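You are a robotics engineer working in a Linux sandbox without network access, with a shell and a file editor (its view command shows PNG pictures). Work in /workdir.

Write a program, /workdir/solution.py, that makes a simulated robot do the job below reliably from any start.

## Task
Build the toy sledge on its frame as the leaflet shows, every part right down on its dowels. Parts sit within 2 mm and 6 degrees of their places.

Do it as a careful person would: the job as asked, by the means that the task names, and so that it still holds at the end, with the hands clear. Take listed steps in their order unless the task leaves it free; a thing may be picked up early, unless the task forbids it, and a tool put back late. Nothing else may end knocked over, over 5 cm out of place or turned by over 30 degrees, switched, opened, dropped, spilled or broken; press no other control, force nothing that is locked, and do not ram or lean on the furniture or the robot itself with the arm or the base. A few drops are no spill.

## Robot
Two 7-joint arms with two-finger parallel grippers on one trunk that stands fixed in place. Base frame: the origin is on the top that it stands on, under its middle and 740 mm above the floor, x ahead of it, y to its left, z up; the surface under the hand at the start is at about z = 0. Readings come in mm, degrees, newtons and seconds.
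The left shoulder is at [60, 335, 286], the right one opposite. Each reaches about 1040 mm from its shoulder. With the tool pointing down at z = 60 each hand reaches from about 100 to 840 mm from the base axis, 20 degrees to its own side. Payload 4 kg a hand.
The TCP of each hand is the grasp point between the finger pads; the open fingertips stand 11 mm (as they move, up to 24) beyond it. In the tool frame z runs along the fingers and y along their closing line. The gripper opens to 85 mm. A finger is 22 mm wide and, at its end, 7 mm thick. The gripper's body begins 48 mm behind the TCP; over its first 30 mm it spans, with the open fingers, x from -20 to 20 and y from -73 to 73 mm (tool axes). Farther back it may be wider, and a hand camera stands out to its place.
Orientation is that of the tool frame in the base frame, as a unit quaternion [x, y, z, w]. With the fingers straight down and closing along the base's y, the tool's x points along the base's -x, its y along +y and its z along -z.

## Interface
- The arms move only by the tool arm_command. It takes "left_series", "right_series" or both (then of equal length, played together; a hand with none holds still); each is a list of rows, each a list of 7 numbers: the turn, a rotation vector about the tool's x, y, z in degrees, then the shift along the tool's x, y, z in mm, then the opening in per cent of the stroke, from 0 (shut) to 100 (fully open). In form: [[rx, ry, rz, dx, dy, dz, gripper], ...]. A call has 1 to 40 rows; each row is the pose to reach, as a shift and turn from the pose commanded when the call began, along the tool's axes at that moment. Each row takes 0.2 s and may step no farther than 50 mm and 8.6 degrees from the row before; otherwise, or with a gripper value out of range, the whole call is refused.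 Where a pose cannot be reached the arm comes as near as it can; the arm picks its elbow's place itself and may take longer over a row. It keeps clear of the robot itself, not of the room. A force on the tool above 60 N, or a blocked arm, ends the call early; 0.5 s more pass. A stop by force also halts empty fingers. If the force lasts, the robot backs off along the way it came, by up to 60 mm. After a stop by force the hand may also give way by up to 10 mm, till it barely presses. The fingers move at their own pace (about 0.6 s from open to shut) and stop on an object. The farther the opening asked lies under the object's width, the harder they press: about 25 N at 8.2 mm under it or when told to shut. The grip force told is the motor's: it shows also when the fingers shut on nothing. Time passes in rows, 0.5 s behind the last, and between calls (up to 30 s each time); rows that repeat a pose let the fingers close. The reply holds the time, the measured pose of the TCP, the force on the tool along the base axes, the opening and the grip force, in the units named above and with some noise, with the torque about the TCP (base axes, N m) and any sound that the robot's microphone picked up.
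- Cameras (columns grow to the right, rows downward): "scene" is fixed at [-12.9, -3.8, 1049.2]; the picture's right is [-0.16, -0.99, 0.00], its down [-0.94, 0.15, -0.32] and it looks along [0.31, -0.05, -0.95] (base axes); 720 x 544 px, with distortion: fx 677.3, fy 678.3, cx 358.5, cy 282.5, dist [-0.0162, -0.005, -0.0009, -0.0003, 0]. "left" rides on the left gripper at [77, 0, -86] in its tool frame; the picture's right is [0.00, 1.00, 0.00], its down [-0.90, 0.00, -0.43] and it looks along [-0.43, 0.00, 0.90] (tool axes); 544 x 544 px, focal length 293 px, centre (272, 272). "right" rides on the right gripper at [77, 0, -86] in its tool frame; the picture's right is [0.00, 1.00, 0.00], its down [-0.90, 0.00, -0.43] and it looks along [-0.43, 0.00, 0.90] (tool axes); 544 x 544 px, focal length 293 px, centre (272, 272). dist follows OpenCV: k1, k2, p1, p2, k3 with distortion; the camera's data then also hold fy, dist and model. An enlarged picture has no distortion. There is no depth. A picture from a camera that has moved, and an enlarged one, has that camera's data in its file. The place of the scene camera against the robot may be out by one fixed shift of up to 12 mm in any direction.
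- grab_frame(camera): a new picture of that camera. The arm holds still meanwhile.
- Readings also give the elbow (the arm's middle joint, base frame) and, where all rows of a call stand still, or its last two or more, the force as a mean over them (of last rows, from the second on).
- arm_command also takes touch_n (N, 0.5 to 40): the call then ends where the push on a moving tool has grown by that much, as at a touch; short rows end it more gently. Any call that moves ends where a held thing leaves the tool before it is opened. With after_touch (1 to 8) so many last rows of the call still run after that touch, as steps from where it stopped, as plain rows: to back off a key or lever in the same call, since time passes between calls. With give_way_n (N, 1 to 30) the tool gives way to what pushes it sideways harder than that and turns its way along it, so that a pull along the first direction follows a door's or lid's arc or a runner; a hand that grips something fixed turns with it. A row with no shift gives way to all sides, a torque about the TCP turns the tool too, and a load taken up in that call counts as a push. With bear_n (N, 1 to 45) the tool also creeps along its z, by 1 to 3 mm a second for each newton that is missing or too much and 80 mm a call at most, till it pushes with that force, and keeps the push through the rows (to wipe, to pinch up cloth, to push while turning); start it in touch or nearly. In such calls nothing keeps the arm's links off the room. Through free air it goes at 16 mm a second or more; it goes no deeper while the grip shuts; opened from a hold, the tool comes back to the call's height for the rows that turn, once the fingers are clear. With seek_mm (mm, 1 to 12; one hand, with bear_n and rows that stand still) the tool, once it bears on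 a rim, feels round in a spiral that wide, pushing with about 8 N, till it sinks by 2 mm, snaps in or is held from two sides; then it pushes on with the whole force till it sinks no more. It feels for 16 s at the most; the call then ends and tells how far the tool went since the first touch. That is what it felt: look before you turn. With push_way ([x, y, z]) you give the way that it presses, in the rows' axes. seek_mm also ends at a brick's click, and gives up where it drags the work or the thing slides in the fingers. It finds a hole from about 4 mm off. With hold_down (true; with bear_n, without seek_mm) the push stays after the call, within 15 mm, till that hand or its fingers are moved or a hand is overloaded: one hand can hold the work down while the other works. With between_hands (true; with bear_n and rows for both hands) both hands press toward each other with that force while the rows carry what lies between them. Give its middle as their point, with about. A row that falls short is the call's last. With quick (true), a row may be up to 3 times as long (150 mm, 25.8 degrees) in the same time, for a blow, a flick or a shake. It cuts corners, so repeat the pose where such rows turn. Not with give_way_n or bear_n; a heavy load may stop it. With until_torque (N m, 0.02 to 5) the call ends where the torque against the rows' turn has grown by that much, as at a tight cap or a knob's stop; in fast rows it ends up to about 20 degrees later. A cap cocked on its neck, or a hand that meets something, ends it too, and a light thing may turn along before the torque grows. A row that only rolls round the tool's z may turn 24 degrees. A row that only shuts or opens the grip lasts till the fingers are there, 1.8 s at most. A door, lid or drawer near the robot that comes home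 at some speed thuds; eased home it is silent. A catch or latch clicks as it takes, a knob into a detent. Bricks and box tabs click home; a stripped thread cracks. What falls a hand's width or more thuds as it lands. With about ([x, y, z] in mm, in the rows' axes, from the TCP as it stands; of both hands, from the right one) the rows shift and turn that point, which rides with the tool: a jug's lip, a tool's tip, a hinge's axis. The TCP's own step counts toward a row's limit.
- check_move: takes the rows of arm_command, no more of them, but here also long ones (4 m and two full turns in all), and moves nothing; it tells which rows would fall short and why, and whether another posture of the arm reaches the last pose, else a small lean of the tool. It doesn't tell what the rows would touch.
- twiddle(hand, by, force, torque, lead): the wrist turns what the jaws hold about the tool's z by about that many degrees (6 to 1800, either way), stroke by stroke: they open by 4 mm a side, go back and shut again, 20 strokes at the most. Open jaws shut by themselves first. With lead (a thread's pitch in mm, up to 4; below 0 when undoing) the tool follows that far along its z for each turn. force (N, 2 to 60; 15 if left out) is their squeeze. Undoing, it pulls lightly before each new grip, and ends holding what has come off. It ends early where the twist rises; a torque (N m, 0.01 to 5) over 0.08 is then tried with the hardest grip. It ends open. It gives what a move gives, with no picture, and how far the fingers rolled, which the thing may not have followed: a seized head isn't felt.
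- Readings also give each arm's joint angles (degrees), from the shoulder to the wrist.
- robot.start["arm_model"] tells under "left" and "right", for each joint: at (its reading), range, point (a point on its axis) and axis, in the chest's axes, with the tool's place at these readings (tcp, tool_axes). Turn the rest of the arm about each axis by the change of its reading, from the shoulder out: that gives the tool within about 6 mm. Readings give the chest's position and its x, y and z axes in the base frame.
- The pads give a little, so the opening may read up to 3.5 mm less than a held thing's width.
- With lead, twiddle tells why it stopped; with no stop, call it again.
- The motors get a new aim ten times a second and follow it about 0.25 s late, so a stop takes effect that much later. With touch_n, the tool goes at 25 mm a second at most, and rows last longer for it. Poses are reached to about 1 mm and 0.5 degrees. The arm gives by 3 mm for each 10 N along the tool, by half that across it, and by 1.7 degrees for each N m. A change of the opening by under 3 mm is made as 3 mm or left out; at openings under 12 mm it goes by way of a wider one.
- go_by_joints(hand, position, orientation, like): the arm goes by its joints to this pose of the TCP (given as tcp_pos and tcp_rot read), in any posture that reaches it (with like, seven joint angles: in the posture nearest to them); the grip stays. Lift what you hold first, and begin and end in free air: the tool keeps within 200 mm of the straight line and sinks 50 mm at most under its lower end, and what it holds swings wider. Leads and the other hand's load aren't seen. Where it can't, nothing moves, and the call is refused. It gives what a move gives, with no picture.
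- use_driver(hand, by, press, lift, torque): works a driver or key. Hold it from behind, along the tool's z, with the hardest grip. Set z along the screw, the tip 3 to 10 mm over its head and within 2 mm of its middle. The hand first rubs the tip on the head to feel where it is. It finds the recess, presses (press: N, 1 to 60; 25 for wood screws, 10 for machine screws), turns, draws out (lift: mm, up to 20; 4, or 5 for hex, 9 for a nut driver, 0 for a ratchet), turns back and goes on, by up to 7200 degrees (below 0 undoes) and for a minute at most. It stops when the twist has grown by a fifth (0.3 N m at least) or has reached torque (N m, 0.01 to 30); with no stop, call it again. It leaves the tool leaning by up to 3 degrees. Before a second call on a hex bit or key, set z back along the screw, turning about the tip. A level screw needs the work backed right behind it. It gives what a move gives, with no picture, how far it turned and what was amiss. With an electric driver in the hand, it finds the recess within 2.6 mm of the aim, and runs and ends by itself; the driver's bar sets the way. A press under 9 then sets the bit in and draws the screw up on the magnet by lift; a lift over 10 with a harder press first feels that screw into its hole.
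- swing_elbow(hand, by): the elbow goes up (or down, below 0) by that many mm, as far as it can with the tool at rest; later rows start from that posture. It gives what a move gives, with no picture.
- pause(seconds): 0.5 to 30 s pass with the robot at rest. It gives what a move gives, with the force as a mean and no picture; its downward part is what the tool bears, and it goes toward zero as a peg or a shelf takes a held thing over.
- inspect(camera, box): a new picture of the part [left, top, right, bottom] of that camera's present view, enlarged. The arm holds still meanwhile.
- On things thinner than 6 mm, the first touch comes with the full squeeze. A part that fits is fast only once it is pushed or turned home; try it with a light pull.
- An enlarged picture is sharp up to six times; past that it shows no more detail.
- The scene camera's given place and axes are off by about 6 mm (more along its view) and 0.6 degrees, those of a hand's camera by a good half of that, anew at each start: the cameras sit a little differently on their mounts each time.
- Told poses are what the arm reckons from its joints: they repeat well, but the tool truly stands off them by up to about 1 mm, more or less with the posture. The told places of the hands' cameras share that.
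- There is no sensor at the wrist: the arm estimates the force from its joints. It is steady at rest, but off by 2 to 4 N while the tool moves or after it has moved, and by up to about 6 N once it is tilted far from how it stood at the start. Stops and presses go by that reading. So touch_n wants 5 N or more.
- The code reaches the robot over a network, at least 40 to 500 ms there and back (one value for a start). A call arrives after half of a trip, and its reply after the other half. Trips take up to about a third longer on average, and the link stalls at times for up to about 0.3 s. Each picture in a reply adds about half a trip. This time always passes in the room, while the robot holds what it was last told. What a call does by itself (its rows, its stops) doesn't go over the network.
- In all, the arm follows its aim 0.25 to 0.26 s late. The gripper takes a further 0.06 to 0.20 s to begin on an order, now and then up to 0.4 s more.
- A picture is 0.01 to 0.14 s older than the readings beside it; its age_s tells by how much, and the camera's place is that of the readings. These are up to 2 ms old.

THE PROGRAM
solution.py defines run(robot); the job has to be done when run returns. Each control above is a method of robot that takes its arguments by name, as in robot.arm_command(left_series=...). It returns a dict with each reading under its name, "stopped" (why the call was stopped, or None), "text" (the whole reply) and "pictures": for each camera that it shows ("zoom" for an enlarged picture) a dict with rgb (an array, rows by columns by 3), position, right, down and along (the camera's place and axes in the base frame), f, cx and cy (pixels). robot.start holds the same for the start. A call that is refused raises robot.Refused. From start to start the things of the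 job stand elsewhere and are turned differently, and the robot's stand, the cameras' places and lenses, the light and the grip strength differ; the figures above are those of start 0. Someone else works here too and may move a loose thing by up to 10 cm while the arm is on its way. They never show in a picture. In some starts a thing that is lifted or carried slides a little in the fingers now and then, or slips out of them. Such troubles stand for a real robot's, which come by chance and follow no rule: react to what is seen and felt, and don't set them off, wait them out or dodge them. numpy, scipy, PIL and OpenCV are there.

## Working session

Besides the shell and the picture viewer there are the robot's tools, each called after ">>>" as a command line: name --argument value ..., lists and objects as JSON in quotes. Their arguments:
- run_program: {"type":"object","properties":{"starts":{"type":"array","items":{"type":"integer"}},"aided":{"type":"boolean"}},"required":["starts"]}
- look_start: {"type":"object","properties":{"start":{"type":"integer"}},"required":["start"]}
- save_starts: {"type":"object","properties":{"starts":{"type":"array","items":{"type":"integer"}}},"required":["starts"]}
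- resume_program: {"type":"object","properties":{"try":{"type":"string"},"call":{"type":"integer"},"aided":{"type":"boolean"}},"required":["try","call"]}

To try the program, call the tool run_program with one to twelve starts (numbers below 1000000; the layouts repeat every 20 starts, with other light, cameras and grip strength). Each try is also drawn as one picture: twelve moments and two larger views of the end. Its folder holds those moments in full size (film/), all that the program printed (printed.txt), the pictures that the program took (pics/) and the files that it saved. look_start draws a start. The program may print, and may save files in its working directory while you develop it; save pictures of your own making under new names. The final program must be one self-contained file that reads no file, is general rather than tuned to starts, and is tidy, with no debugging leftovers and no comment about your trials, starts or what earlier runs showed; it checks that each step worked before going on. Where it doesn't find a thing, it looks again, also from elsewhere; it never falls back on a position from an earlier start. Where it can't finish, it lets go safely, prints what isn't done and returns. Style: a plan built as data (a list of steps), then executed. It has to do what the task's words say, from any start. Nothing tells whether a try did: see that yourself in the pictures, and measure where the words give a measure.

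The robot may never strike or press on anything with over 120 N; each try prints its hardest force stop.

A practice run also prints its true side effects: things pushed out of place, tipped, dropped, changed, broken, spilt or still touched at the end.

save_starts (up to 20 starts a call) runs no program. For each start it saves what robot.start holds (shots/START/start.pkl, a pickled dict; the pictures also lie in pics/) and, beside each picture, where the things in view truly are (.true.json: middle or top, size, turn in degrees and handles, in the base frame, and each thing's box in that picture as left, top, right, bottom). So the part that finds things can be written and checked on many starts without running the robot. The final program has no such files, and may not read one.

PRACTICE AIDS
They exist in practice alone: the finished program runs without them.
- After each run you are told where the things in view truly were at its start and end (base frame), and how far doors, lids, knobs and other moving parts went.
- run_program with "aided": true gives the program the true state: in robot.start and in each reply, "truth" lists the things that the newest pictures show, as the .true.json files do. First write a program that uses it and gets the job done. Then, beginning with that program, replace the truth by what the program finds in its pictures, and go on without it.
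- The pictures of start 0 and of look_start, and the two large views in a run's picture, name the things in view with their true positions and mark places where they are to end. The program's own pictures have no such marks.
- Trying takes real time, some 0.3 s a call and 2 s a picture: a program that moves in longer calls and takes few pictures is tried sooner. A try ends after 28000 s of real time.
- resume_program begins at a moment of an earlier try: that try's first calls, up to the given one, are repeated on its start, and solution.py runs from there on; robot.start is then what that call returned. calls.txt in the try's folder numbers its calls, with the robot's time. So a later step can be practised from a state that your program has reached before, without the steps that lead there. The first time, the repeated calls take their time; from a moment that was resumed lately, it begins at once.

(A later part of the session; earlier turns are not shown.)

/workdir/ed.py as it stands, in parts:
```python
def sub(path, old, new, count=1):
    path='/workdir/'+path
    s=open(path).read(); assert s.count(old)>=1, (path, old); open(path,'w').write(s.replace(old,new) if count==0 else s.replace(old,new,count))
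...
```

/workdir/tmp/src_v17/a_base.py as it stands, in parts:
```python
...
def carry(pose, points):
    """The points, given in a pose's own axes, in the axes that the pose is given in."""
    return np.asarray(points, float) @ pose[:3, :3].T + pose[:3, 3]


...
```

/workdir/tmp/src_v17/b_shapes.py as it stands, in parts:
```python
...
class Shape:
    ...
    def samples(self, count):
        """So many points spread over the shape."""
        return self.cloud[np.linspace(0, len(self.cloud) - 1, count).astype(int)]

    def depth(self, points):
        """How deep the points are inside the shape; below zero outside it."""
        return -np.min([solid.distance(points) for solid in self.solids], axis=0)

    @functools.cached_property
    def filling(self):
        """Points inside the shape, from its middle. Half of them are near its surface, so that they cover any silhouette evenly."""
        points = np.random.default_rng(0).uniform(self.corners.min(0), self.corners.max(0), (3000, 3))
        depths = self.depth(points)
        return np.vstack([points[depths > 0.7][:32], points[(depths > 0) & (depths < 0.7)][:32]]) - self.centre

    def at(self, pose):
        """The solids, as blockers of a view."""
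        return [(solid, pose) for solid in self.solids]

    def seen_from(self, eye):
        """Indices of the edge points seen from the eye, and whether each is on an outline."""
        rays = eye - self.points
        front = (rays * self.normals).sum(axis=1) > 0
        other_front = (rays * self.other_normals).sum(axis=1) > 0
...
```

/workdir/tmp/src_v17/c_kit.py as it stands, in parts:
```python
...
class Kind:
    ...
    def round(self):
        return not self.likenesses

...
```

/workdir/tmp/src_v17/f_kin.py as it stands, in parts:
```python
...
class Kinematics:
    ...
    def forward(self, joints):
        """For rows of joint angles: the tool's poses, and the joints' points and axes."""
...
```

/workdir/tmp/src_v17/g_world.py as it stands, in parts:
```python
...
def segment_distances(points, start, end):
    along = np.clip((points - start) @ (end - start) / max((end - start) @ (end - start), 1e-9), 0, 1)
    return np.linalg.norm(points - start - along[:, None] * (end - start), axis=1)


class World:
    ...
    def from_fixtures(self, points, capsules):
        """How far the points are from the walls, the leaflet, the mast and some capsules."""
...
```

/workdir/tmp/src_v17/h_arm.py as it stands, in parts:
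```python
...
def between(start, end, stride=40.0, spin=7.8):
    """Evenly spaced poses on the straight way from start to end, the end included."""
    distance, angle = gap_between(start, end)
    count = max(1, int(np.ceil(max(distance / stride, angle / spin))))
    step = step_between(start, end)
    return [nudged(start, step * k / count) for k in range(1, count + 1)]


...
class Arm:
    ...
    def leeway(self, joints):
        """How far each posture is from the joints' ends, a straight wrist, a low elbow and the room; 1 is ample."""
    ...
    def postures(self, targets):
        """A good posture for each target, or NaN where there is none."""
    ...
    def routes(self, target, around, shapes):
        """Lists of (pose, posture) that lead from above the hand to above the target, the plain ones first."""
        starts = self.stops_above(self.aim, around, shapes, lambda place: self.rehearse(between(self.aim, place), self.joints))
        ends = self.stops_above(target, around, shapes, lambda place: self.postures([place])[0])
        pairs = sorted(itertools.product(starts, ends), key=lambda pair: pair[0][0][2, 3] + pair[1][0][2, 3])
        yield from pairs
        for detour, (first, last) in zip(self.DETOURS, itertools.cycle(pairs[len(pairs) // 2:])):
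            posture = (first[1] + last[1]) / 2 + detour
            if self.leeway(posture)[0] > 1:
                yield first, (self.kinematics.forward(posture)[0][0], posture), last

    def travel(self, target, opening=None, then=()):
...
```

```bash
cd /workdir && cat t37.py; cat t36.py; cat src/f_kin.py src/g_world.py
```

```text
import sys
src=open('t36.py').read()
exec(src[:src.index("for seed in eval")])
s33=open('t33.py').read()
exec(s33[s33.index("_cross="):s33.index("exec(src[src.index")])
s,w,st,f,part,mode=case(int(sys.argv[1]))
r=Fake(st); arms=[Arm(r,n,w) for n in('left','right')]; arms[0].other,arms[1].other=arms[1],arms[0]
for a in arms: a.park()
import cProfile,pstats
pr=cProfile.Profile(); pr.enable()
way=choose_way(arms,[part],f.place,f.rise); arm=way.arm
pr.disable(); pstats.Stats(pr).sort_stats('cumtime').print_stats(22)
print(s,way.ready[:3,3],desc(way.ready),arm.postures([way.ready,way.grasp]))
around=arm.surroundings(); shapes=arm.shapes(way.opening)
print('room',around.rooms([way.ready,way.grasp],shapes)); p=way_out(way.ready,around,shapes); print(len(p),p[-1][:3,3])
try: arm.travel(way.ready,way.opening,[way.grasp]); print('got there')
except Setback as e: print(e)
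import sys
src=open('t30.py').read()
exec(src[:src.index("def case")])
def case(seed):
    rng=np.random.default_rng(seed); s=int(rng.integers(20)); w,st=true_world(s); n=3+int(rng.integers(4))
    for f in F[:n]:
        c=[p for p in w.loose if p.kind is f.kind]
        if not c: return None
        p=min(c,key=lambda p:rng.random()); p.place=f.place; p.pose=w.frame@f.place
    f=F[n]; kind=f.kind; c=[p for p in w.loose if p.kind is kind]
    if not c: return None
    part=c[0]
    others=np.vstack([carry(pose,shape.cloud) for shape,pose in w.things([part])+[(w.COLUMNS,np.eye(4))]])
    for _ in range(2000):
        xy=np.array([60,-330,0])+turn(Z,rng.uniform(0,360))@X*rng.uniform(70,150)
        loc=carry(inverse(w.board),xy)
        if loc[1]<-290 or not 100<loc[0]<420: continue
        R=turn(Z,rng.uniform(0,360))@(np.eye(3) if rng.random()<0.6 else kind.other_lies[0])
        mid=xy*(1,1,0); mid[2]=w.ground(mid)+resting_height(kind.shape,R); pose=pose_of(mid-R@kind.shape.centre,R); pts=carry(pose,kind.shape.cloud)
        if cKDTree(others).query(pts)[0].min()>10 and np.ptp(w.ground(pts))==0 and np.linalg.norm(pts[:,:2]-(60,-330),axis=1).min()>60: break
    else: return None
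    part.pose=pose
    return s,w,st,f,part,'near'
for seed in eval(sys.argv[1]):
    c=case(seed)
    if not c: continue
    s,w,st,f,part,mode=c; kind=f.kind
    r=Fake(st); arms=[Arm(r,n,w) for n in('left','right')]; arms[0].other,arms[1].other=arms[1],arms[0]
    for a in arms: a.park()
    out=['%s d%d tilt %d'%(part.middle[:2].round(),np.linalg.norm(part.middle[:2]-(60,-330)),angle_between(part.pose[:3,2],Z))]; t00=time.time(); ok=False
    for tries in range(6):
        way=choose_way(arms,[part],f.place,f.rise)
        if len(sys.argv)>2: print(out,way and way.cost,round(time.time()-t00),flush=True)
        if not way: out.append('NONE'); break
        arm=way.arm; T=way.goal@inverse(way.grip); out.append('%s%s%.0f %s>%s'%('' if way.final else 'relay ',arm.name[0],way.cost,desc(way.grasp),desc(T)))
        try:
            arm.other.park()
            arm.travel(way.ready,way.opening,[way.grasp]); arm.move(way.grasp,way.hold.width); arm.load=way; arm.move(arm.raised(way.lift))
            arm.travel(shifted(T,(f.rise+12 if way.final else 20)*Z),then=[T]); arm.move(T,way.release); arm.load=None
            part.pose=way.goal if way.final else rest(w,kind,way.goal)
            arm.move(T@pose_of((0,0,-APPROACH)))
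            if way.final: part.place=f.place; arm.park(); ok=True; break
        except Setback as e:
            out.append('!'+str(e)[-22:]+(' LOADED' if arm.load else '')); w.failures.append(way.grasp)
            if arm.load: break
    print('ok  ' if ok else 'FAIL',seed,'L%d'%s,' | '.join(out),'%.0fs'%(time.time()-t00),flush=True)

# ----------------------------------------------------------------------------------------------
# Arm kinematics, many poses at a time
# ----------------------------------------------------------------------------------------------

class Kinematics:
    """An arm's forward and inverse kinematics, for postures with the elbow up."""

    MARGINS = np.array([12, 12, 12, 4, 15, 8, 12])  # kept from the joints' ends

    def __init__(self, model, chest):
        self.at = np.array(model["at"], float)
        self.low, self.high = np.array(model["range"], float).T
        self.axes = unit(model["axis"])
        self.points = np.array(model["point"]) + chest
        axes = Rotation.from_matrix(np.array(model["tool_axes"]).T).as_matrix()
        self.tool = pose_of(np.array(model["tcp"]) + chest, axes)
        self.base = self.points[0] * [1, 1, 0]
        self.crosses = np.array([np.cross(axis, -np.eye(3)) for axis in self.axes])

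    def forward(self, joints):
        """For rows of joint angles: the tool's poses, and the joints' points and axes."""
        change = np.radians(np.atleast_2d(joints) - self.at)
        rotation = np.tile(np.eye(3), (len(change), 1, 1))
        shift = np.zeros((len(change), 3))
        points, axes = [], []
        for point, axis, cross, angle in zip(self.points, self.axes, self.crosses, change.T[..., None, None]):
            points.append(rotation @ point + shift)
            axes.append(rotation @ axis)
            rotation = rotation @ (np.eye(3) + np.sin(angle) * cross + (1 - np.cos(angle)) * cross @ cross)
            shift = points[-1] - rotation @ point
        poses = np.tile(np.eye(4), (len(change), 1, 1))
        poses[:, :3, :3] = rotation @ self.tool[:3, :3]
        poses[:, :3, 3] = rotation @ self.tool[:3, 3] + shift
        return poses, np.stack(points, axis=1), np.stack(axes, axis=1)

    def follow(self, targets, joints, weights=np.ones(7), rounds=12):
        """The joint angles near the given ones that reach the targets, and which of them do."""
        joints = np.array(joints, float)
        for _ in range(rounds):
            poses, points, axes = self.forward(joints)
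            spins = Rotation.from_matrix(targets[:, :3, :3] @ poses[:, :3, :3].transpose(0, 2, 1)).as_rotvec()
            errors = np.c_[spins * 200, targets[:, :3, 3] - poses[:, :3, 3]]
            if np.abs(errors).max() < 0.1:
                break
            columns = np.concatenate([axes * 200, np.cross(axes, poses[:, None, :3, 3] - points)], axis=2)
            weighted = columns * weights[:, None]
            normal = columns.transpose(0, 2, 1) @ weighted + 16 * np.eye(6)
            steps = np.degrees((weighted @ np.linalg.solve(normal, errors[..., None]))[..., 0])
            joints += steps / np.maximum(1, np.abs(steps).max(axis=1, keepdims=True) / 25)
        return joints, np.abs(errors).max(axis=1) < 1.0

    def leeway(self, joints):
        """How far each posture is from the joints' ends, in units of their margins."""
        return (np.minimum(joints - self.low, self.high - joints) / self.MARGINS).min(axis=-1)

    def effort(self, start, ends):
        """The cost of going from one posture to each of some others, and of working in these."""
        spare = np.minimum(ends - self.low, self.high - ends) - self.MARGINS
        return np.abs(ends - start).max(axis=1) / 120 + 2 * np.clip(1 - spare / 20, 0, 1).sum(axis=1) + np.abs(ends[:, 2]) / 30

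    def solve(self, targets, swivel=0.0):
        """Joint angles for the targets with the third joint at the swivel, and which are good."""
        targets = np.array(targets).reshape(-1, 4, 4)
        seeds = np.tile([0.0, 25.0, swivel, 100.0, 0.0, 55.0, 0.0], (len(targets), 1))
        wrist_length = np.linalg.norm(self.tool[:3, 3] - self.points[5])
        wrists = targets[:, :3, 3] - wrist_length * targets[:, :3, 2]
        for _ in range(10):
            _, points, axes = self.forward(seeds)
            errors = wrists - points[:, 5]
            columns = np.cross(axes, points[:, 5:6] - points)[:, [0, 1, 3]]
            normal = columns.transpose(0, 2, 1) @ columns + 400 * np.eye(3)
            steps = np.degrees((columns @ np.linalg.solve(normal, errors[..., None]))[..., 0])
            seeds[:, [0, 1, 3]] += np.clip(steps, -30, 30)
        for joint, column in ((4, 2), (5, 2), (6, 0)):
            poses, _, axes = self.forward(seeds)
            axis, have, want = axes[:, joint], poses[:, :3, column], targets[:, :3, column]
            along = (axis * have).sum(axis=1) * (axis * want).sum(axis=1)
            sine = (axis * np.cross(have, want)).sum(axis=1)
            seeds[:, joint] += np.degrees(np.arctan2(sine, (have * want).sum(axis=1) - along))
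        joints, reached = self.follow(targets, seeds, np.array([1, 1, 0, 1, 1, 1, 1.0]))
        joints = (joints + 180) % 360 - 180
        return joints, reached & (self.leeway(joints) > 1)


# ----------------------------------------------------------------------------------------------
# The hand's own shape, and what is known of the room
# ----------------------------------------------------------------------------------------------

STROKE = 85.0
WRIST_RADIUS, LINK_RADIUS = 46.0, 55.0


def finger_reach(opening):
    """How far the fingertips stand beyond the TCP; the fingers swing on 57 mm links."""
    return np.sqrt(57.0 ** 2 - (opening / 2 - 5.3) ** 2) - 32.5


@functools.lru_cache(maxsize=None)
def hand_shape(opening):
    """The gripper, its camera and the wrist, in the tool's axes, at a whole-mm opening."""
    half, tip, shut = opening / 2, finger_reach(opening), STROKE - opening
    knuckle = np.array([64 - 0.09 * shut, -87 + 0.28 * shut])
    link = [(half + 0.5, tip - 43), (half + 33.5, tip - 50), (7.5, -80), (35, -95), knuckle + (9, 4), knuckle + (6, -9)]
    finger = [Solid([(side * x, y, z) for side in (-1, 1) for y in (half, half + 7)
                     for x, z in ((11, tip - 38), (11, tip - 4.5), (9.7, tip - 1.3), (6.5, tip))]),
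              box((-8, 8), (half + 7, half + 13.5), (tip - 42, tip - 6)),
              Solid([(x, *corner) for x in (-19.5, 19.5) for corner in link]
                    + [(x, y, z) for x in (-14, 14) for y, z in ((half + 1, tip - 36), (half + 13, tip - 34), (half + 33.5, tip - 41))])]
    body = [Solid([(x, side * y, z) for x in (-19, 19) for side in (-1, 1) for y, z in ((20, -48), (42, -80), (38, -100))]),
            turned([(39, -98), (39, -200), (WRIST_RADIUS, -260), (WRIST_RADIUS, -350)], sides=12),
            box((-57, -30), (-18, 18), (-122, -80)), box((35, 84), (-48, 48), (-165, -139))]
    camera = Solid([(x, y, z) for y in (-17, 17) for x, z in ((91, -79), (104, -105), (74, -119), (38, -128), (60, -95))])
    return Shape(finger + [Solid(solid.points * (1, -1, 1)) for solid in finger] + body + [camera], spacing=8)


@dataclass(eq=False)
class Part:
    kind: Kind
    pose: np.ndarray
    place: np.ndarray = None  # in the frame's axes, once it is built in

    @property
    def middle(self):
        return carry(self.pose, self.kind.shape.centre)

    @property
    def corners(self):
        return carry(self.pose, self.kind.shape.corners)


def segment_distances(points, start, end):
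    along = np.clip((points - start) @ (end - start) / max((end - start) @ (end - start), 1e-9), 0, 1)
    return np.linalg.norm(points - start - along[:, None] * (end - start), axis=1)


class World:
    """Where things are, and how much room a hand has among them."""

    WALLS = ((Y, 400.0), (X, 640.0))  # direction and distance from the board's middle, in its axes
    MAST = [((0, 0, 0), (0, 0, 70), 48), ((-100, 0, 95), (62, 0, 95), 36), ((0, 0, 100), (-190, 0, 900), 20)]
    COLUMNS = Shape([turned([(47, 0), (47, top)], (x, y), 12) for x, y, top in ((60, 330, 290), (60, -330, 290), (0, 0, 90))], spacing=50)

    def __init__(self):
        self.frame = self.board = self.leaflet = None
        self.parts = []
        self.clutter = np.zeros((0, 3))  # points on things that are no part of the kit
        self.failures = []  # tool poses from which a part was not taken or not fitted

    @property
    def built(self):
        return [part for part in self.parts if part.place is not None]

    @property
    def loose(self):
        return [part for part in self.parts if part.place is None]

    def sledge(self, without=()):
        """The frame with what is built on it, as one shape."""
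        return joined([(FRAME, np.eye(4))] + [(part.kind.shape, part.place) for part in self.built if part not in without])

    def move_frame(self, pose):
        self.frame = pose
        for part in self.built:
            part.pose = pose @ part.place

    def things(self, without=()):
        """(shape, pose) of the frame, its jig and the parts."""
        things = [(part.kind.shape, part.pose) for part in self.parts if part not in without]
        if self.frame is not None:
            things += [(FRAME, self.frame), (RUNNERS, self.frame)]
        if self.board is not None:
            things.append((JIG, self.board))
        return things

    def blockers(self, without=()):
        """(solid, pose) of all that may hide a part from a camera."""
        fixtures = [(self.COLUMNS, np.eye(4))] + [(LEAFLET, self.leaflet)] * (self.leaflet is not None)
        return [pair for shape, pose in self.things(without) + fixtures for pair in shape.at(pose)]

    def layers(self, colour, without=()):
        """(solid, pose, whether it has the colour) of the known things, from the lowest to the highest."""
        coloured = [(part.kind.shape, part.pose, part.kind.colour == colour) for part in self.parts if part not in without]
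        wooden = [(shape, pose, colour in ("turned wood", "gold")) for shape, pose in self.things(self.parts)]
        layers = [(solid, pose, alike) for shape, pose, alike in coloured + wooden for solid in shape.solids]
        return sorted(layers, key=lambda layer: carry(layer[1], layer[0].points)[:, 2].max())

    def overlap(self, shape, pose):
        """How much of the shape would be inside the ground, the jig or the sledge."""
        points = carry(pose, shape.centre + shape.filling)
        depths = [other.depth(carry(inverse(place), points)) for other, place in self.things(self.loose)]
        return (np.max(depths + [-self.above_ground(points)], axis=0) > 1.5).mean()

    def top_near(self, point):
        """The height of the highest known thing round the point."""
        corners = np.vstack([carry(pose, shape.cloud) for shape, pose in self.things()])
        return corners[np.linalg.norm(corners[:, :2] - point[:2], axis=1) < 100, 2].max(initial=BOARD_TOP)

    def is_at_sledge(self, part):
        """Whether a part lies on the sledge, under it or against it."""
        local = carry(inverse(self.frame) @ part.pose, part.kind.shape.cloud)
        return (np.abs(local[:, :2] - (12, 0)) < (125, 56)).all(axis=1).any()

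    def failures_near(self, tool):
        return sum(np.linalg.norm(tool[:3, 3] - failure[:3, 3]) < 12 and gap_between(tool, failure)[1] < 25 for failure in self.failures)

    def past_board(self, points):
        """How far outside the board's outline the points are; below zero over it."""
        return (np.abs(carry(inverse(self.board), points)[..., :2]) - (400, 165)).max(axis=-1)

    def ground(self, points):
        return np.where(self.past_board(points) < 0, BOARD_TOP, 0.0)

    def spots(self, centre, reach, step):
        """A grid on the table and the board round a point."""
        points = grid(*np.c_[centre[:2] - reach, centre[:2] + reach], step)
        return points + np.outer(self.ground(points), Z)

    def settled(self, kind, pose):
        """The nearest pose in which a part of the kind rests level on the ground."""
        ups = [pose[:3, :3] @ likeness @ lie[2] for lie in [np.eye(3), *kind.other_lies] for likeness in kind.likenesses or [np.eye(3)]]
        if kind.ball and pose[2, 2] < 0.8:
            ups.append(Z)
        elif kind.round and kind.other_lies:
            ups.append(unit(Z - pose[2, 2] * pose[:3, 2]) + kind.other_lies[0][2, 2] * pose[:3, 2])
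        rotation = swing(max(ups, key=lambda up: up[2]), Z) @ pose[:3, :3]
        middle = carry(pose, kind.shape.centre) * (1, 1, 0)
        middle[2] = self.ground(middle) + resting_height(kind.shape, rotation)
        return pose_of(middle - rotation @ kind.shape.centre, rotation)

    def above_ground(self, points):
        """How far the points are from the table and the board."""
        if self.board is None:
            return points[..., 2] - BOARD_TOP
        return np.minimum(points[..., 2], np.maximum(self.past_board(points), points[..., 2] - BOARD_TOP))

    def from_fixtures(self, points, capsules):
        """How far the points are from the walls, the leaflet, the mast and some capsules."""
        distances = [segment_distances(points, np.array(start, float), np.array(end, float)) - radius
                     for start, end, radius in self.MAST + capsules]
        if self.board is not None:
            local = carry(inverse(self.board), points)
            distances += [distance - local @ direction for direction, distance in self.WALLS]
        if self.leaflet is not None:
            distances.append(LEAFLET.solids[0].distance(carry(inverse(self.leaflet), points)))
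        return np.min(distances, axis=0)


class Surroundings:
    """What one hand has to keep clear of at the moment."""

    FIXTURE_MARGIN = 8.0

    def __init__(self, world, capsules, without=()):
        self.world, self.capsules = world, capsules
        self.cloud = np.vstack([world.clutter] + [carry(pose, shape.cloud) for shape, pose in world.things(without)])

    def from_things(self, poses, solids, most=27.0):
        """For each of some poses near each other, how far the things are from the solids, which are given in its axes."""
        corners = np.vstack([solid.points for solid in solids])
        low, high = corners.min(0) - most, corners.max(0) + most
        reach = np.linalg.norm(np.maximum(-low, high)) + np.linalg.norm(np.ptp(poses[:, :3, 3], axis=0))
        cloud = self.cloud[np.linalg.norm(self.cloud - poses[0, :3, 3], axis=1) < reach]
        least = np.full(len(poses), most)
        for first in range(0, len(poses), 100):
            local = (cloud - poses[first:first + 100, None, :3, 3]) @ poses[first:first + 100, :3, :3]
            which, index = np.nonzero(((local > low) & (local < high)).all(axis=2))
            local = local[which, index]
            for solid in solids:
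                near = np.linalg.norm(local - solid.centre, axis=1) < solid.radius + most
                np.minimum.at(least, first + which[near], solid.distance(local[near]))
        return least

    def from_ground(self, poses, points):
        """For each pose, how high the lowest of the points, given in its axes, is over the ground."""
        return self.world.above_ground(points @ poses[:, :3, :3].transpose(0, 2, 1) + poses[:, None, :3, 3]).min(axis=1)

    def rooms(self, poses, shapes):
        """For each pose, the least distance of the shapes, given in its axes, from the things and from the ground."""
        poses, own = np.array(poses), np.vstack([shape.cloud for shape in shapes])
        fixtures = [self.world.from_fixtures(carry(pose, own), self.capsules).min() - self.FIXTURE_MARGIN for pose in poses]
        things = self.from_things(poses, [solid for shape in shapes for solid in shape.solids])
        return np.c_[np.minimum(things, fixtures), self.from_ground(poses, own)]

    def room(self, pose, shapes):
        return self.rooms([pose], shapes).min()
```

```bash
cd /workdir && time python3 t37.py 5 2>&1 | tail -40; cat t33.py | head -40
```

```text
   Ordered by: cumulative time
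   List reduced from 283 to 22 due to restriction <22>

   ncalls  tottime  percall  cumtime  percall filename:lineno(function)
        1    0.003    0.003  113.983  113.983 src:1756(choose_way)
        4    0.016    0.004  113.840   28.460 src:1711(best_way)
     3584    0.847    0.000   95.145    0.027 src:1144(rooms)
       16    0.102    0.006   89.946    5.622 src:1662(takings)
      789    0.198    0.000   75.150    0.095 src:1643(opening_for)
    19737    4.014    0.000   69.571    0.004 src:1103(from_fixtures)
   196762   29.722    0.000   51.318    0.000 src:998(segment_distances)
       10    0.006    0.001   23.134    2.313 src:1686(deliver)
   381162   22.871    0.000   22.871    0.000 {method 'reduce' of 'numpy.ufunc' objects}
       31    0.001    0.000   21.621    0.697 src:1656(can_withdraw)
3350/2416    0.008    0.000   21.228    0.009 {built-in method builtins.all}
       41    0.000    0.000   21.017    0.513 src:1706(<genexpr>)
       31    0.028    0.001   20.597    0.664 src:1207(way_out)
     3612    8.346    0.002   18.737    0.005 src:1124(from_things)
      103    0.003    0.000   17.645    0.171 src:1210(rooms)
       42    0.016    0.000   10.986    0.262 src:1356(postures)
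       76    0.499    0.007   10.114    0.133 src:928(solve)
    60181    3.559    0.000    7.787    0.000 src:121(distance)
     3666    1.537    0.000    7.161    0.002 src:1140(from_ground)
     1616    5.737    0.004    6.694    0.004 src:887(forward)
    69107    0.331    0.000    6.578    0.000 {method 'max' of 'numpy.ndarray' objects}


13 [  -9.72 -418.1    77.15] 29/-39 [[-124.05   38.33   25.    133.99  -19.18   53.49   17.23]
 [-141.61   43.76    0.    139.31   -8.98   36.97    0.75]]
room [[18.89 54.08]
 [ 3.07 15.77]]
1 [  -9.72 -418.1    77.15]
 cross fail right False [ 360.  -440.1  270. ] 0/0 -> [  -9.72 -418.1    77.15] 29/-39 [  -9.    4.   12.  110.   -1.   66. -158.] target posture [[-124.   38.   25.  134.  -19.   53.   17.]]
   leeway [1.39] starts [(array([ 360., -440.,  270.]), True), (array([ 360., -440.,  301.]), True)]
   ends [(array([ -16., -422.,  103.]), True, True), (array([ -25., -427.,  143.]), True, True), (array([ -37., -434.,  198.]), True, True), (array([ -61., -448.,  303.]), True, True)]
    1 1 [  27   27   27    6  -31  -63  -88 -105 -111 -102  -79  -46   -5   27   27]
    2 5 [  27   27   27   27   10  -20  -52  -79  -99 -111 -112 -100  -77  -48  -12   27   27   27   27   27   27]
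    2 5 [  27   27   27   27   27   27   23    8   -7  -23  -37  -48  -56  -62  -80  -93 -101 -105 -102  -93  -84  -69  -57  -45  -27   -3   27   27   27   27   27   27]
the right arm found no clear way
import sys
src=open('t30.py').read()
exec(src[:src.index("if __name__")])
_cross=Arm.cross
def cross(self,target,onward,opening,around,shapes):
    try: return _cross(self,target,onward,opening,around,shapes)
    except Setback:
        print(' cross fail',self.name,bool(self.load),self.aim[:3,3],desc(self.aim),'->',target[:3,3],desc(target),self.joints.round(),'target posture',self.postures([target]).round())
        print('   leeway',self.leeway(self.joints),'starts',[(p[:3,3].round(),is_clear([self.aim,p],around,shapes,9)) for p,_ in self.stops_above(self.aim, around, shapes, lambda place: self.rehearse(between(self.aim, place), self.joints))])
        print('   ends',[(p[:3,3].round(),self.rehearse(between(p,target,30)+onward,j) is not None,is_clear([p,target],around,shapes,9)) for p,j in self.stops_above(target, around, shapes, lambda place: self.postures([place])[0])])
        for stops in itertools.islice(self.routes(target,around,shapes),0,16,5):
            up, down = between(self.aim, stops[0][0], 30), between(stops[-1][0], target, 30)
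            rows = up + [pose for leg in zip(stops, stops[1:]) for pose in self.way_between(*leg)] + down
            print('   ',len(up),len(down),around.rooms(rows,shapes).min(axis=1).round().astype(int))
        raise
Arm.cross=cross
exec(src[src.index("if __name__"):])
real	2m12.807s
user	2m10.526s
sys	0m0.982s
```

```bash
cd /workdir && cat src/a_base.py src/b_shapes.py; cat ed.py; sed -n 1,60p t30.py
```

```text
"""Builds the toy sledge on its frame, part by part, in the order of the leaflet.

Every part is found in the hand cameras' pictures, measured by fitting its known shape to the
edges seen, taken, measured again in the fingers, set on its dowels, pressed home and checked.
Lengths are in mm and angles in degrees; a pose is a 4 x 4 matrix in the base frame.
"""
import contextlib
import functools
import itertools
from collections import Counter, namedtuple
from dataclasses import dataclass, field, replace

import cv2
import numpy as np
from scipy import ndimage
from scipy.linalg import block_diag
from scipy.optimize import least_squares
from scipy.spatial import ConvexHull, cKDTree
from scipy.spatial.transform import Rotation

# ----------------------------------------------------------------------------------------------
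# Poses
# ----------------------------------------------------------------------------------------------

X, Y, Z = np.eye(3)


def unit(v):
    v = np.asarray(v, float)
    return v / np.maximum(np.linalg.norm(v, axis=-1, keepdims=True), 1e-12)


def turn(axis, degrees):
    """The rotation matrix for so many degrees about an axis."""
    return Rotation.from_rotvec(unit(axis) * np.radians(degrees)).as_matrix()


def pose_of(position=(0, 0, 0), rotation=np.eye(3)):
    pose = np.eye(4)
    pose[:3, :3] = rotation
    pose[:3, 3] = position
    return pose


def inverse(pose):
    return pose_of(-pose[:3, :3].T @ pose[:3, 3], pose[:3, :3].T)


def carry(pose, points):
    """The points, given in a pose's own axes, in the axes that the pose is given in."""
    return np.asarray(points, float) @ pose[:3, :3].T + pose[:3, 3]


def turn_about(point, rotation):
    """The pose that turns things about a point."""
    return pose_of(point - rotation @ point, rotation)


def shifted(pose, shift):
    return pose_of(pose[:3, 3] + shift, pose[:3, :3])


def nudged(pose, step):
    """The pose turned about its origin by step[:3] (radians) and shifted by step[3:]."""
    return pose_of(pose[:3, 3] + step[3:], Rotation.from_rotvec(step[:3]).as_matrix() @ pose[:3, :3])


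def step_between(start, end):
    """The step that nudges start to end."""
    spin = Rotation.from_matrix(end[:3, :3] @ start[:3, :3].T).as_rotvec()
    return np.r_[spin, end[:3, 3] - start[:3, 3]]


def gap_between(start, end):
    """How far two poses are apart: (mm, degrees)."""
    step = step_between(start, end)
    return np.linalg.norm(step[3:]), np.degrees(np.linalg.norm(step[:3]))


def angle_between(a, b):
    return np.degrees(np.arccos(np.clip(unit(a) @ unit(b), -1, 1)))


def swing(a, b):
    """The smallest rotation that takes direction a to direction b."""
    axis = np.cross(a, b)
    if np.linalg.norm(axis) < 1e-9:
        axis = np.cross(a, X if abs(unit(a)[0]) < 0.9 else Y)
    return turn(axis, angle_between(a, b))


def heading(direction):
    return np.degrees(np.arctan2(direction[1], direction[0]))


def pointing_down(yaw, pitch=0.0):
    """Tool axes with the fingers down. At yaw 0 the camera is on the robot's side; a positive
    pitch brings the camera on top, so that at 25 degrees it looks straight down."""
    return turn(Z, yaw) @ np.diag([-1.0, 1.0, -1.0]) @ turn(Y, pitch)


# ----------------------------------------------------------------------------------------------
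# Shapes: unions of convex solids, with the edges that a camera can see of them
# ----------------------------------------------------------------------------------------------

class Solid:
    """The convex hull of some points."""

    def __init__(self, points):
        self.points = np.asarray(points, float)
        hull = ConvexHull(self.points)
        self.planes = np.unique(np.round(hull.equations, 6), axis=0)
        normals = hull.equations[:, :3]
        face, corner = np.nonzero((hull.neighbors > np.arange(len(normals))[:, None])
                                  & ((normals[:, None] * normals[hull.neighbors]).sum(axis=2) < 0.99999))
        ends = [self.points[hull.simplices[face, (corner + k) % 3]] for k in (1, 2)]
        self.edges = np.stack(ends + [normals[face], normals[hull.neighbors[face, corner]]], axis=1)  # ends and faces' normals
        self.centre = (self.points.min(0) + self.points.max(0)) / 2
        self.radius = np.linalg.norm(self.points - self.centre, axis=1).max()

    def distance(self, points):
        """A lower bound of the points' distances from the solid; below zero inside it."""
        return (points @ self.planes[:, :3].T + self.planes[:, 3]).max(axis=1)

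    def hides(self, eye, points):
        """Which of the points the solid hides from the eye."""
        rays, toward = points - eye, self.centre - eye
        lengths = np.sqrt(np.einsum("nk,nk->n", rays, rays))
        hidden = np.zeros(len(points), bool)
        near = toward @ toward - (rays @ toward / lengths) ** 2 < self.radius ** 2
        if near.any():
            outside = self.planes[:, :3] @ eye + self.planes[:, 3] + 0.06
            rates = rays[near] / lengths[near, None] @ self.planes[:, :3].T
            rates[np.abs(rates) < 1e-9] = 1e-9
            crossing = -outside / rates
            enters = np.where(rates < 0, crossing, 0).max(axis=1)
            leaves = np.where(rates > 0, crossing, np.inf).min(axis=1)
            hidden[near] = enters < np.minimum(leaves, lengths[near] - 0.2)
        return hidden


def box(xs, ys, zs):
    return Solid(list(itertools.product(xs, ys, zs)))


def ring(radius, z, centre=(0, 0), sides=32):
    angles = np.arange(sides) * 2 * np.pi / sides
    return np.c_[centre[0] + radius * np.cos(angles), centre[1] + radius * np.sin(angles), np.full(sides, z)]


def turned(profile, centre=(0, 0), sides=32):
    """A solid of revolution about z from its (radius, height) profile."""
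    return Solid(np.vstack([ring(radius, z, centre, sides) for radius, z in profile]))


class Shape:
    """A rigid thing: its solids, and its holes as (centre, outward normal along z, radius)."""

    def __init__(self, solids, holes=(), spacing=2.0):
        self.solids, self.hole_centres = solids, [centre for centre, _, _ in holes]
        rims = [(ring(radius, centre[2], centre, 24), np.tile(normal, (24, 1))) for centre, normal, radius in holes]
        edges = np.vstack([solid.edges for solid in solids]
                          + [np.stack([rim, np.roll(rim, 1, axis=0), normal, normal], axis=1) for rim, normal in rims])
        spans = edges[:, 1] - edges[:, 0]
        lengths = np.linalg.norm(spans, axis=1)
        counts = np.ceil(lengths / spacing).astype(int)
        which = np.repeat(np.arange(len(edges)), counts)
        shares = (np.arange(len(which)) - (np.cumsum(counts) - counts)[which] + 0.5) / counts[which]
        self.points, self.tangents = edges[which, 0] + shares[:, None] * spans[which], unit(spans[which])
        self.normals, self.other_normals = edges[which, 2], edges[which, 3]
        self.lengths, self.on_hole = lengths[which] / counts[which], which >= len(edges) - 24 * len(holes)
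        self.sharp = (self.normals * self.other_normals).sum(axis=1) < 0.8
        self.corners = np.vstack([solid.points for solid in solids])
        self.centre = (self.corners.min(0) + self.corners.max(0)) / 2
        self.radius = np.linalg.norm(self.corners - self.centre, axis=1).max()
        self.cloud = self.points[np.unique(np.round(self.points / 4), axis=0, return_index=True)[1]]

    def samples(self, count):
        """So many points spread over the shape."""
        return self.cloud[np.linspace(0, len(self.cloud) - 1, count).astype(int)]

    def depth(self, points):
        """How deep the points are inside the shape; below zero outside it."""
        return -np.min([solid.distance(points) for solid in self.solids], axis=0)

    def filling(self):
        """Points inside the shape, from its middle. Half of them are near its surface, so that they cover any silhouette evenly."""
        points = np.random.default_rng(0).uniform(self.corners.min(0), self.corners.max(0), (3000, 3))
        depths = self.depth(points)
        return np.vstack([points[depths > 0.7][:32], points[(depths > 0) & (depths < 0.7)][:32]]) - self.centre

    def at(self, pose):
        """The solids, as blockers of a view."""
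        return [(solid, pose) for solid in self.solids]

    def seen_from(self, eye):
        """Indices of the edge points seen from the eye, and whether each is on an outline."""
        rays = eye - self.points
        front = (rays * self.normals).sum(axis=1) > 0
        other_front = (rays * self.other_normals).sum(axis=1) > 0
        outline = (front != other_front) | (self.on_hole & front)
        index = np.flatnonzero(outline | (self.sharp & front & other_front))
        for solid in self.solids:
            index = index[~solid.hides(eye, self.points[index])]
        return index, outline[index]


def is_hidden(point, eye, blockers):
    return any(solid.hides(carry(inverse(pose), eye), carry(inverse(pose), [point]))[0] for solid, pose in blockers)


def joined(pairs):
    """One shape out of (shape, pose) pairs."""
    return Shape([Solid(carry(pose, solid.points)) for shape, pose in pairs for solid in shape.solids])
def sub(path, old, new, count=1):
    path='/workdir/'+path
    s=open(path).read(); assert s.count(old)>=1, (path, old); open(path,'w').write(s.replace(old,new) if count==0 else s.replace(old,new,count))
def between(path, start, end, new):
    path='/workdir/'+path
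    s=open(path).read(); i=s.index(start); j=s.index(end,i) if end else len(s); open(path,'w').write(s[:i]+new+s[j:])
import dev,sys; dev.into(globals()); exec(open('truth.py').read())
# random placement stress test of the planner
F=list(FITTINGS.values())
def desc(T):
    lean=angle_between(T[:3,2],-Z); return '%d/%d'%(heading(-T[:3,0]) if lean<80 else heading(-T[:3,2]),lean*np.sign(T[2,0]))
def rest(w,kind,pose):
    tilt=angle_between(pose[:3,2],Z)
    if kind.ball: return w.settled(kind,pose) if tilt<40 else pose
    if kind in (WHITE_SLAT,RED_SLAT,RAIL) and 0.4<abs(pose[2,2]): return w.settled(kind,pose_of(pose[:3,3],swing(pose[:3,2]*np.sign(pose[2,2]),Z)@pose[:3,:3]))
    return w.settled(kind,pose)
def case(seed):
    rng=np.random.default_rng(seed); s=int(rng.integers(20)); w,st=true_world(s); n=int(rng.integers(12))
    for f in F[:n]:
        p=min((p for p in w.loose if p.kind is f.kind),key=lambda p:rng.random()); p.place=f.place; p.pose=w.frame@f.place
    f=F[n]; kind=f.kind; c=[p for p in w.loose if p.kind is kind]
    if not c: return None
    part=c[rng.integers(len(c))]; mode=rng.choice(['moved','dropped']); m0=part.middle
    others=np.vstack([carry(pose,shape.cloud) for shape,pose in w.things([part])+[(w.COLUMNS,np.eye(4))]])
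    for _ in range(200):
        if mode=='moved':
            a=rng.uniform(0,360); xy=m0+turn(Z,a)@X*rng.uniform(40,100); R=turn(Z,rng.uniform(-20,20))@part.pose[:3,:3]
        else:
            xy=m0+rng.random()**0.5*((w.frame@f.place)[:3,3]-m0)+rng.normal(size=3)*30
            lies=[np.eye(3)]+kind.other_lies*(3 if kind is POST else 1)+([turn(X,75),turn(X,147)] if kind.ball else []); R=turn(Z,rng.uniform(0,360))@lies[rng.integers(len(lies))]
        mid=xy*(1,1,0); mid[2]=w.ground(mid)+resting_height(kind.shape,R); pose=pose_of(mid-R@kind.shape.centre,R); pts=carry(pose,kind.shape.cloud)
        if cKDTree(others).query(pts)[0].min()>3 and w.overlap(kind.shape,pose)==0 and np.ptp(w.ground(pts))==0 and w.from_fixtures(pts,[]).min()>3 and min(np.linalg.norm(pts[:,:2]-(60,y),axis=1).min() for y in(330,-330))>52 and pts[:,0].min()>0: break
    else: return None
    part.pose=pose
    return s,w,st,f,part,mode
if __name__=='__main__':
  for seed in eval(sys.argv[1]):
    c=case(seed)
    if not c: continue
    s,w,st,f,part,mode=c; kind=f.kind
    r=Fake(st); arms=[Arm(r,n,w) for n in('left','right')]; arms[0].other,arms[1].other=arms[1],arms[0]
    for a in arms: a.park()
    out=['%s %s %s loc%s tilt %d'%(mode,kind.name,part.middle[:2].round(),carry(inverse(w.frame),part.middle)[:2].round(),angle_between(part.pose[:3,2],Z))]; t00=time.time(); ok=False
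    for tries in range(4):
        way=choose_way(arms,[part],f.place,f.rise)
        if not way: out.append('NONE'); break
        arm=way.arm; T=way.goal@inverse(way.grip); out.append('%s%s%.0f %s>%s'%('' if way.final else 'relay ',arm.name[0],way.cost,desc(way.grasp),desc(T)))
        try:
            arm.other.park()
            arm.travel(way.ready,way.opening,[way.grasp]); arm.move(way.grasp,way.hold.width); arm.load=way; arm.move(arm.raised(way.lift))
            arm.travel(shifted(T,(f.rise+12 if way.final else 20)*Z),then=[T]); arm.move(T,way.release); arm.load=None
            part.pose=way.goal if way.final else rest(w,kind,way.goal)
            arm.move(T@pose_of((0,0,-APPROACH)))
            if way.final: part.place=f.place; arm.park(); ok=True; break
        except Setback as e: out.append('!'+str(e)[-22:]); break
    print('ok  ' if ok else 'FAIL',seed,'L%d'%s,' | '.join(out),'%.0fs'%(time.time()-t00),flush=True)
```

```bash
cd /workdir && cp -r src tmp/src_v20 && python3 - <<'E'
from ed import sub
sub('src/b_shapes.py','''    """A rigid thing: its solids, and its holes as (centre, outward normal along z, radius)."""

''','''    """A rigid thing: its solids, and its holes as (centre, outward normal along z, radius)."""

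    CELL = 24.0

''')
sub('src/b_shapes.py','''    def at(self, pose):
        """The solids, as blockers''','''    @functools.cached_property
    def cells(self):
        """The middles of the cubes of a coarse grid that hold the cloud, and which cube each point is in."""
        middles, members = np.unique(np.round(self.cloud / self.CELL) * self.CELL, axis=0, return_inverse=True)
        return middles, members.ravel()

    def at(self, pose):
        """The solids, as blockers''')
sub('src/g_world.py','''    def from_ground(self, poses, points):''','''    def from_fixtures(self, pose, shape, most=27.0):
        """How much room the fixtures leave the shape, which is given in the pose's axes."""
        middles, members = shape.cells
        rough = self.world.from_fixtures(carry(pose, middles), self.capsules) - self.FIXTURE_MARGIN
        near = shape.cloud[(rough < min(rough.min() + shape.CELL, most) + shape.CELL)[members]]
        return self.world.from_fixtures(carry(pose, near), self.capsules).min() - self.FIXTURE_MARGIN if len(near) else most

    def from_ground(self, poses, points):''')
sub('src/g_world.py','''[self.world.from_fixtures(carry(pose, own), self.capsules).min() - self.FIXTURE_MARGIN for pose in poses]''','''[min(self.from_fixtures(pose, shape) for shape in shapes) for pose in poses]''')
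sub('src/h_arm.py','''        for detour, (first, last) in zip(self.DETOURS, itertools.cycle(pairs[len(pairs) // 2:])):
            posture = (first[1] + last[1]) / 2 + detour
''','''        for share, detours in ((0.5, self.DETOURS), (0.9, self.DETOURS[10:]), (0.1, self.DETOURS[10:])):
            for detour, (first, last) in zip(detours, itertools.cycle(pairs[len(pairs) // 2:])):
                posture = first[1] + share * (last[1] - first[1]) + detour
''')
sub('src/h_arm.py','''            if self.leeway(posture)[0] > 1:
                yield first, (self.kinematics.forward(posture)[0][0], posture), last
''','''                if self.leeway(posture)[0] > 1:
                    yield first, (self.kinematics.forward(posture)[0][0], posture), last
''')
E
time python3 t37.py 5 2>&1 | tail -40
```

```text
   List reduced from 287 to 22 due to restriction <22>

   ncalls  tottime  percall  cumtime  percall filename:lineno(function)
        1    0.003    0.003  113.500  113.500 src:1772(choose_way)
        4    0.014    0.003  113.381   28.345 src:1727(best_way)
     3584    0.558    0.000   95.848    0.027 src:1159(rooms)
       16    0.088    0.006   91.992    5.750 src:1678(takings)
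      789    0.179    0.000   78.041    0.099 src:1659(opening_for)
39113/19658    0.193    0.000   72.531    0.004 {built-in method builtins.min}
    38888    0.176    0.000   72.370    0.002 src:1162(<genexpr>)
    19455    2.169    0.000   72.194    0.004 src:1148(from_fixtures)
    39050    5.417    0.000   68.268    0.002 src:1111(from_fixtures)
   389892   27.108    0.000   48.957    0.000 src:1006(segment_distances)
       10    0.005    0.001   20.560    2.056 src:1702(deliver)
       31    0.001    0.000   19.312    0.623 src:1672(can_withdraw)
3350/2416    0.007    0.000   18.904    0.008 {built-in method builtins.all}
     3612    8.589    0.002   18.791    0.005 src:1132(from_things)
       41    0.000    0.000   18.648    0.455 src:1722(<genexpr>)
       31    0.027    0.001   18.336    0.591 src:1222(way_out)
   632242   18.210    0.000   18.210    0.000 {method 'reduce' of 'numpy.ufunc' objects}
      103    0.003    0.000   15.634    0.152 src:1225(rooms)
       42    0.015    0.000   10.320    0.246 src:1371(postures)
       76    0.477    0.006    9.493    0.125 src:936(solve)


13 [  -9.72 -418.1    77.15] 29/-39 [[-124.05   38.33   25.    133.99  -19.18   53.49   17.23]
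 [-141.61   43.76    0.    139.31   -8.98   36.97    0.75]]
room [[18.89 54.08]
 [ 3.07 15.77]]
1 [  -9.72 -418.1    77.15]
 cross fail right False [ 360.  -440.1  270. ] 0/0 -> [  -9.72 -418.1    77.15] 29/-39 [  -9.    4.   12.  110.   -1.   66. -158.] target posture [[-124.   38.   25.  134.  -19.   53.   17.]]
   leeway [1.39] starts [(array([ 360., -440.,  270.]), True), (array([ 360., -440.,  301.]), True)]
   ends [(array([ -16., -422.,  103.]), True, True), (array([ -25., -427.,  143.]), True, True), (array([ -37., -434.,  198.]), True, True), (array([ -61., -448.,  303.]), True, True)]
    1 1 [  27   27   27    6  -31  -63  -88 -105 -111 -102  -79  -46   -5   27   27]
    2 5 [  27   27   27   27   10  -20  -52  -79  -99 -111 -112 -100  -77  -48  -12   27   27   27   27   27   27]
    2 5 [  27   27   27   27   27   27   23    8   -7  -23  -37  -48  -56  -62  -80  -93 -101 -105 -102  -93  -84  -69  -57  -45  -27   -3   27   27   27   27   27   27]
    2 5 [ 27  27  27  27   0 -24 -44 -58 -71 -78 -77 -68 -49 -21  18  27  27  27  27  27  27  27  27  27  27  27  27  27  27]
the right arm found no clear way
real	2m26.351s
user	2m25.361s
sys	0m0.736s
```

```bash
cd /workdir && cp tmp/src_v20/*.py src/ && python3 - <<'E'
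from ed import sub,between
between('src/g_world.py','def segment_distances','class World:','''def capsule_distances(points, capsules):
    """How far each point is from the nearest of some (start, end, radius)."""
    starts, ends, radii = (np.array(column, float) for column in zip(*capsules))
    spans = ends - starts
    squares = (spans ** 2).sum(axis=1)
    ahead = spans @ points.T - (starts * spans).sum(axis=1)[:, None]
    along = np.clip(ahead / np.maximum(squares, 1e-9)[:, None], 0, 1)
    apart = cdist(starts, points, "sqeuclidean") + along * (along * squares[:, None] - 2 * ahead)
    return (np.sqrt(np.maximum(apart, 0)) - radii[:, None]).min(axis=0)


''')
sub('src/g_world.py','''        distances = [segment_distances(points, np.array(start, float), np.array(end, float)) - radius
                     for start, end, radius in self.MAST + capsules]
''','''        distances = [capsule_distances(points, self.MAST + capsules)]
''')
sub('src/a_base.py','from scipy.spatial.transform','from scipy.spatial.distance import cdist\nfrom scipy.spatial.transform')
sub('src/h_arm.py','''        yield from pairs
''','''        yield from pairs
        for first, last in pairs:
            places = between(first[0], last[0], 110, 90)[:-1]
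            if places and np.isfinite(postures := self.postures(places)).all():
                yield first, *zip(places, postures), last
''')
E
grep -n segment_distances src/*.py; time python3 t37.py 5 2>&1 | tail -40
```

```text
   List reduced from 288 to 22 due to restriction <22>

   ncalls  tottime  percall  cumtime  percall filename:lineno(function)
        1    0.001    0.001   65.855   65.855 src:1766(choose_way)
        4    0.012    0.003   65.741   16.435 src:1721(best_way)
       16    0.094    0.006   52.396    3.275 src:1672(takings)
     3584    0.612    0.000   48.415    0.014 src:1150(rooms)
      789    0.178    0.000   38.662    0.049 src:1653(opening_for)
    19737    1.373    0.000   24.363    0.001 src:1110(from_fixtures)
     3612    8.078    0.002   18.002    0.005 src:1130(from_things)
    19737    7.436    0.000   13.010    0.001 src:999(capsule_distances)
       10    0.006    0.001   12.734    1.273 src:1696(deliver)
   243611   11.623    0.000   11.623    0.000 {method 'reduce' of 'numpy.ufunc' objects}
       31    0.001    0.000   11.325    0.365 src:1666(can_withdraw)
3350/2416    0.008    0.000   10.972    0.005 {built-in method builtins.all}
       41    0.000    0.000   10.826    0.264 src:1716(<genexpr>)
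       31    0.026    0.001   10.358    0.334 src:1213(way_out)
       42    0.014    0.000   10.349    0.246 src:1362(postures)
       76    0.482    0.006    9.763    0.128 src:929(solve)
      103    0.003    0.000    8.271    0.080 src:1216(rooms)
    60181    2.881    0.000    6.878    0.000 src:122(distance)
     3666    1.319    0.000    6.620    0.002 src:1146(from_ground)
     1616    5.605    0.003    6.521    0.004 src:888(forward)
    69107    0.222    0.000    6.297    0.000 {method 'max' of 'numpy.ndarray' objects}


13 [  -9.72 -418.1    77.15] 29/-39 [[-124.05   38.33   25.    133.99  -19.18   53.49   17.23]
 [-141.61   43.76    0.    139.31   -8.98   36.97    0.75]]
room [[18.89 54.08]
 [ 3.07 15.77]]
1 [  -9.72 -418.1    77.15]
 cross fail right False [ 360.  -440.1  270. ] 0/0 -> [  -9.72 -418.1    77.15] 29/-39 [  -9.    4.   12.  110.   -1.   66. -158.] target posture [[-124.   38.   25.  134.  -19.   53.   17.]]
   leeway [1.39] starts [(array([ 360., -440.,  270.]), True), (array([ 360., -440.,  301.]), True)]
   ends [(array([ -16., -422.,  103.]), True, True), (array([ -25., -427.,  143.]), True, True), (array([ -37., -434.,  198.]), True, True), (array([ -61., -448.,  303.]), True, True)]
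    1 1 [  27   27   27    6  -31  -63  -88 -105 -111 -102  -79  -46   -5   27   27]
    2 5 [  27   27   27   27   10  -20  -52  -79  -99 -111 -112 -100  -77  -48  -12   27   27   27   27   27   27]
    2 5 [ 27  27  27  27  27  27  27  -3 -11 -20 -20  14  27  27  27  27  27  27  27]
    2 5 [  27   27   27   27   27   27   23    8   -7  -23  -37  -48  -56  -62  -80  -93 -101 -105 -102  -93  -84  -69  -57  -45  -27   -3   27   27   27   27   27   27]
the right arm found no clear way
real	1m23.261s
user	1m22.305s
sys	0m0.793s
```

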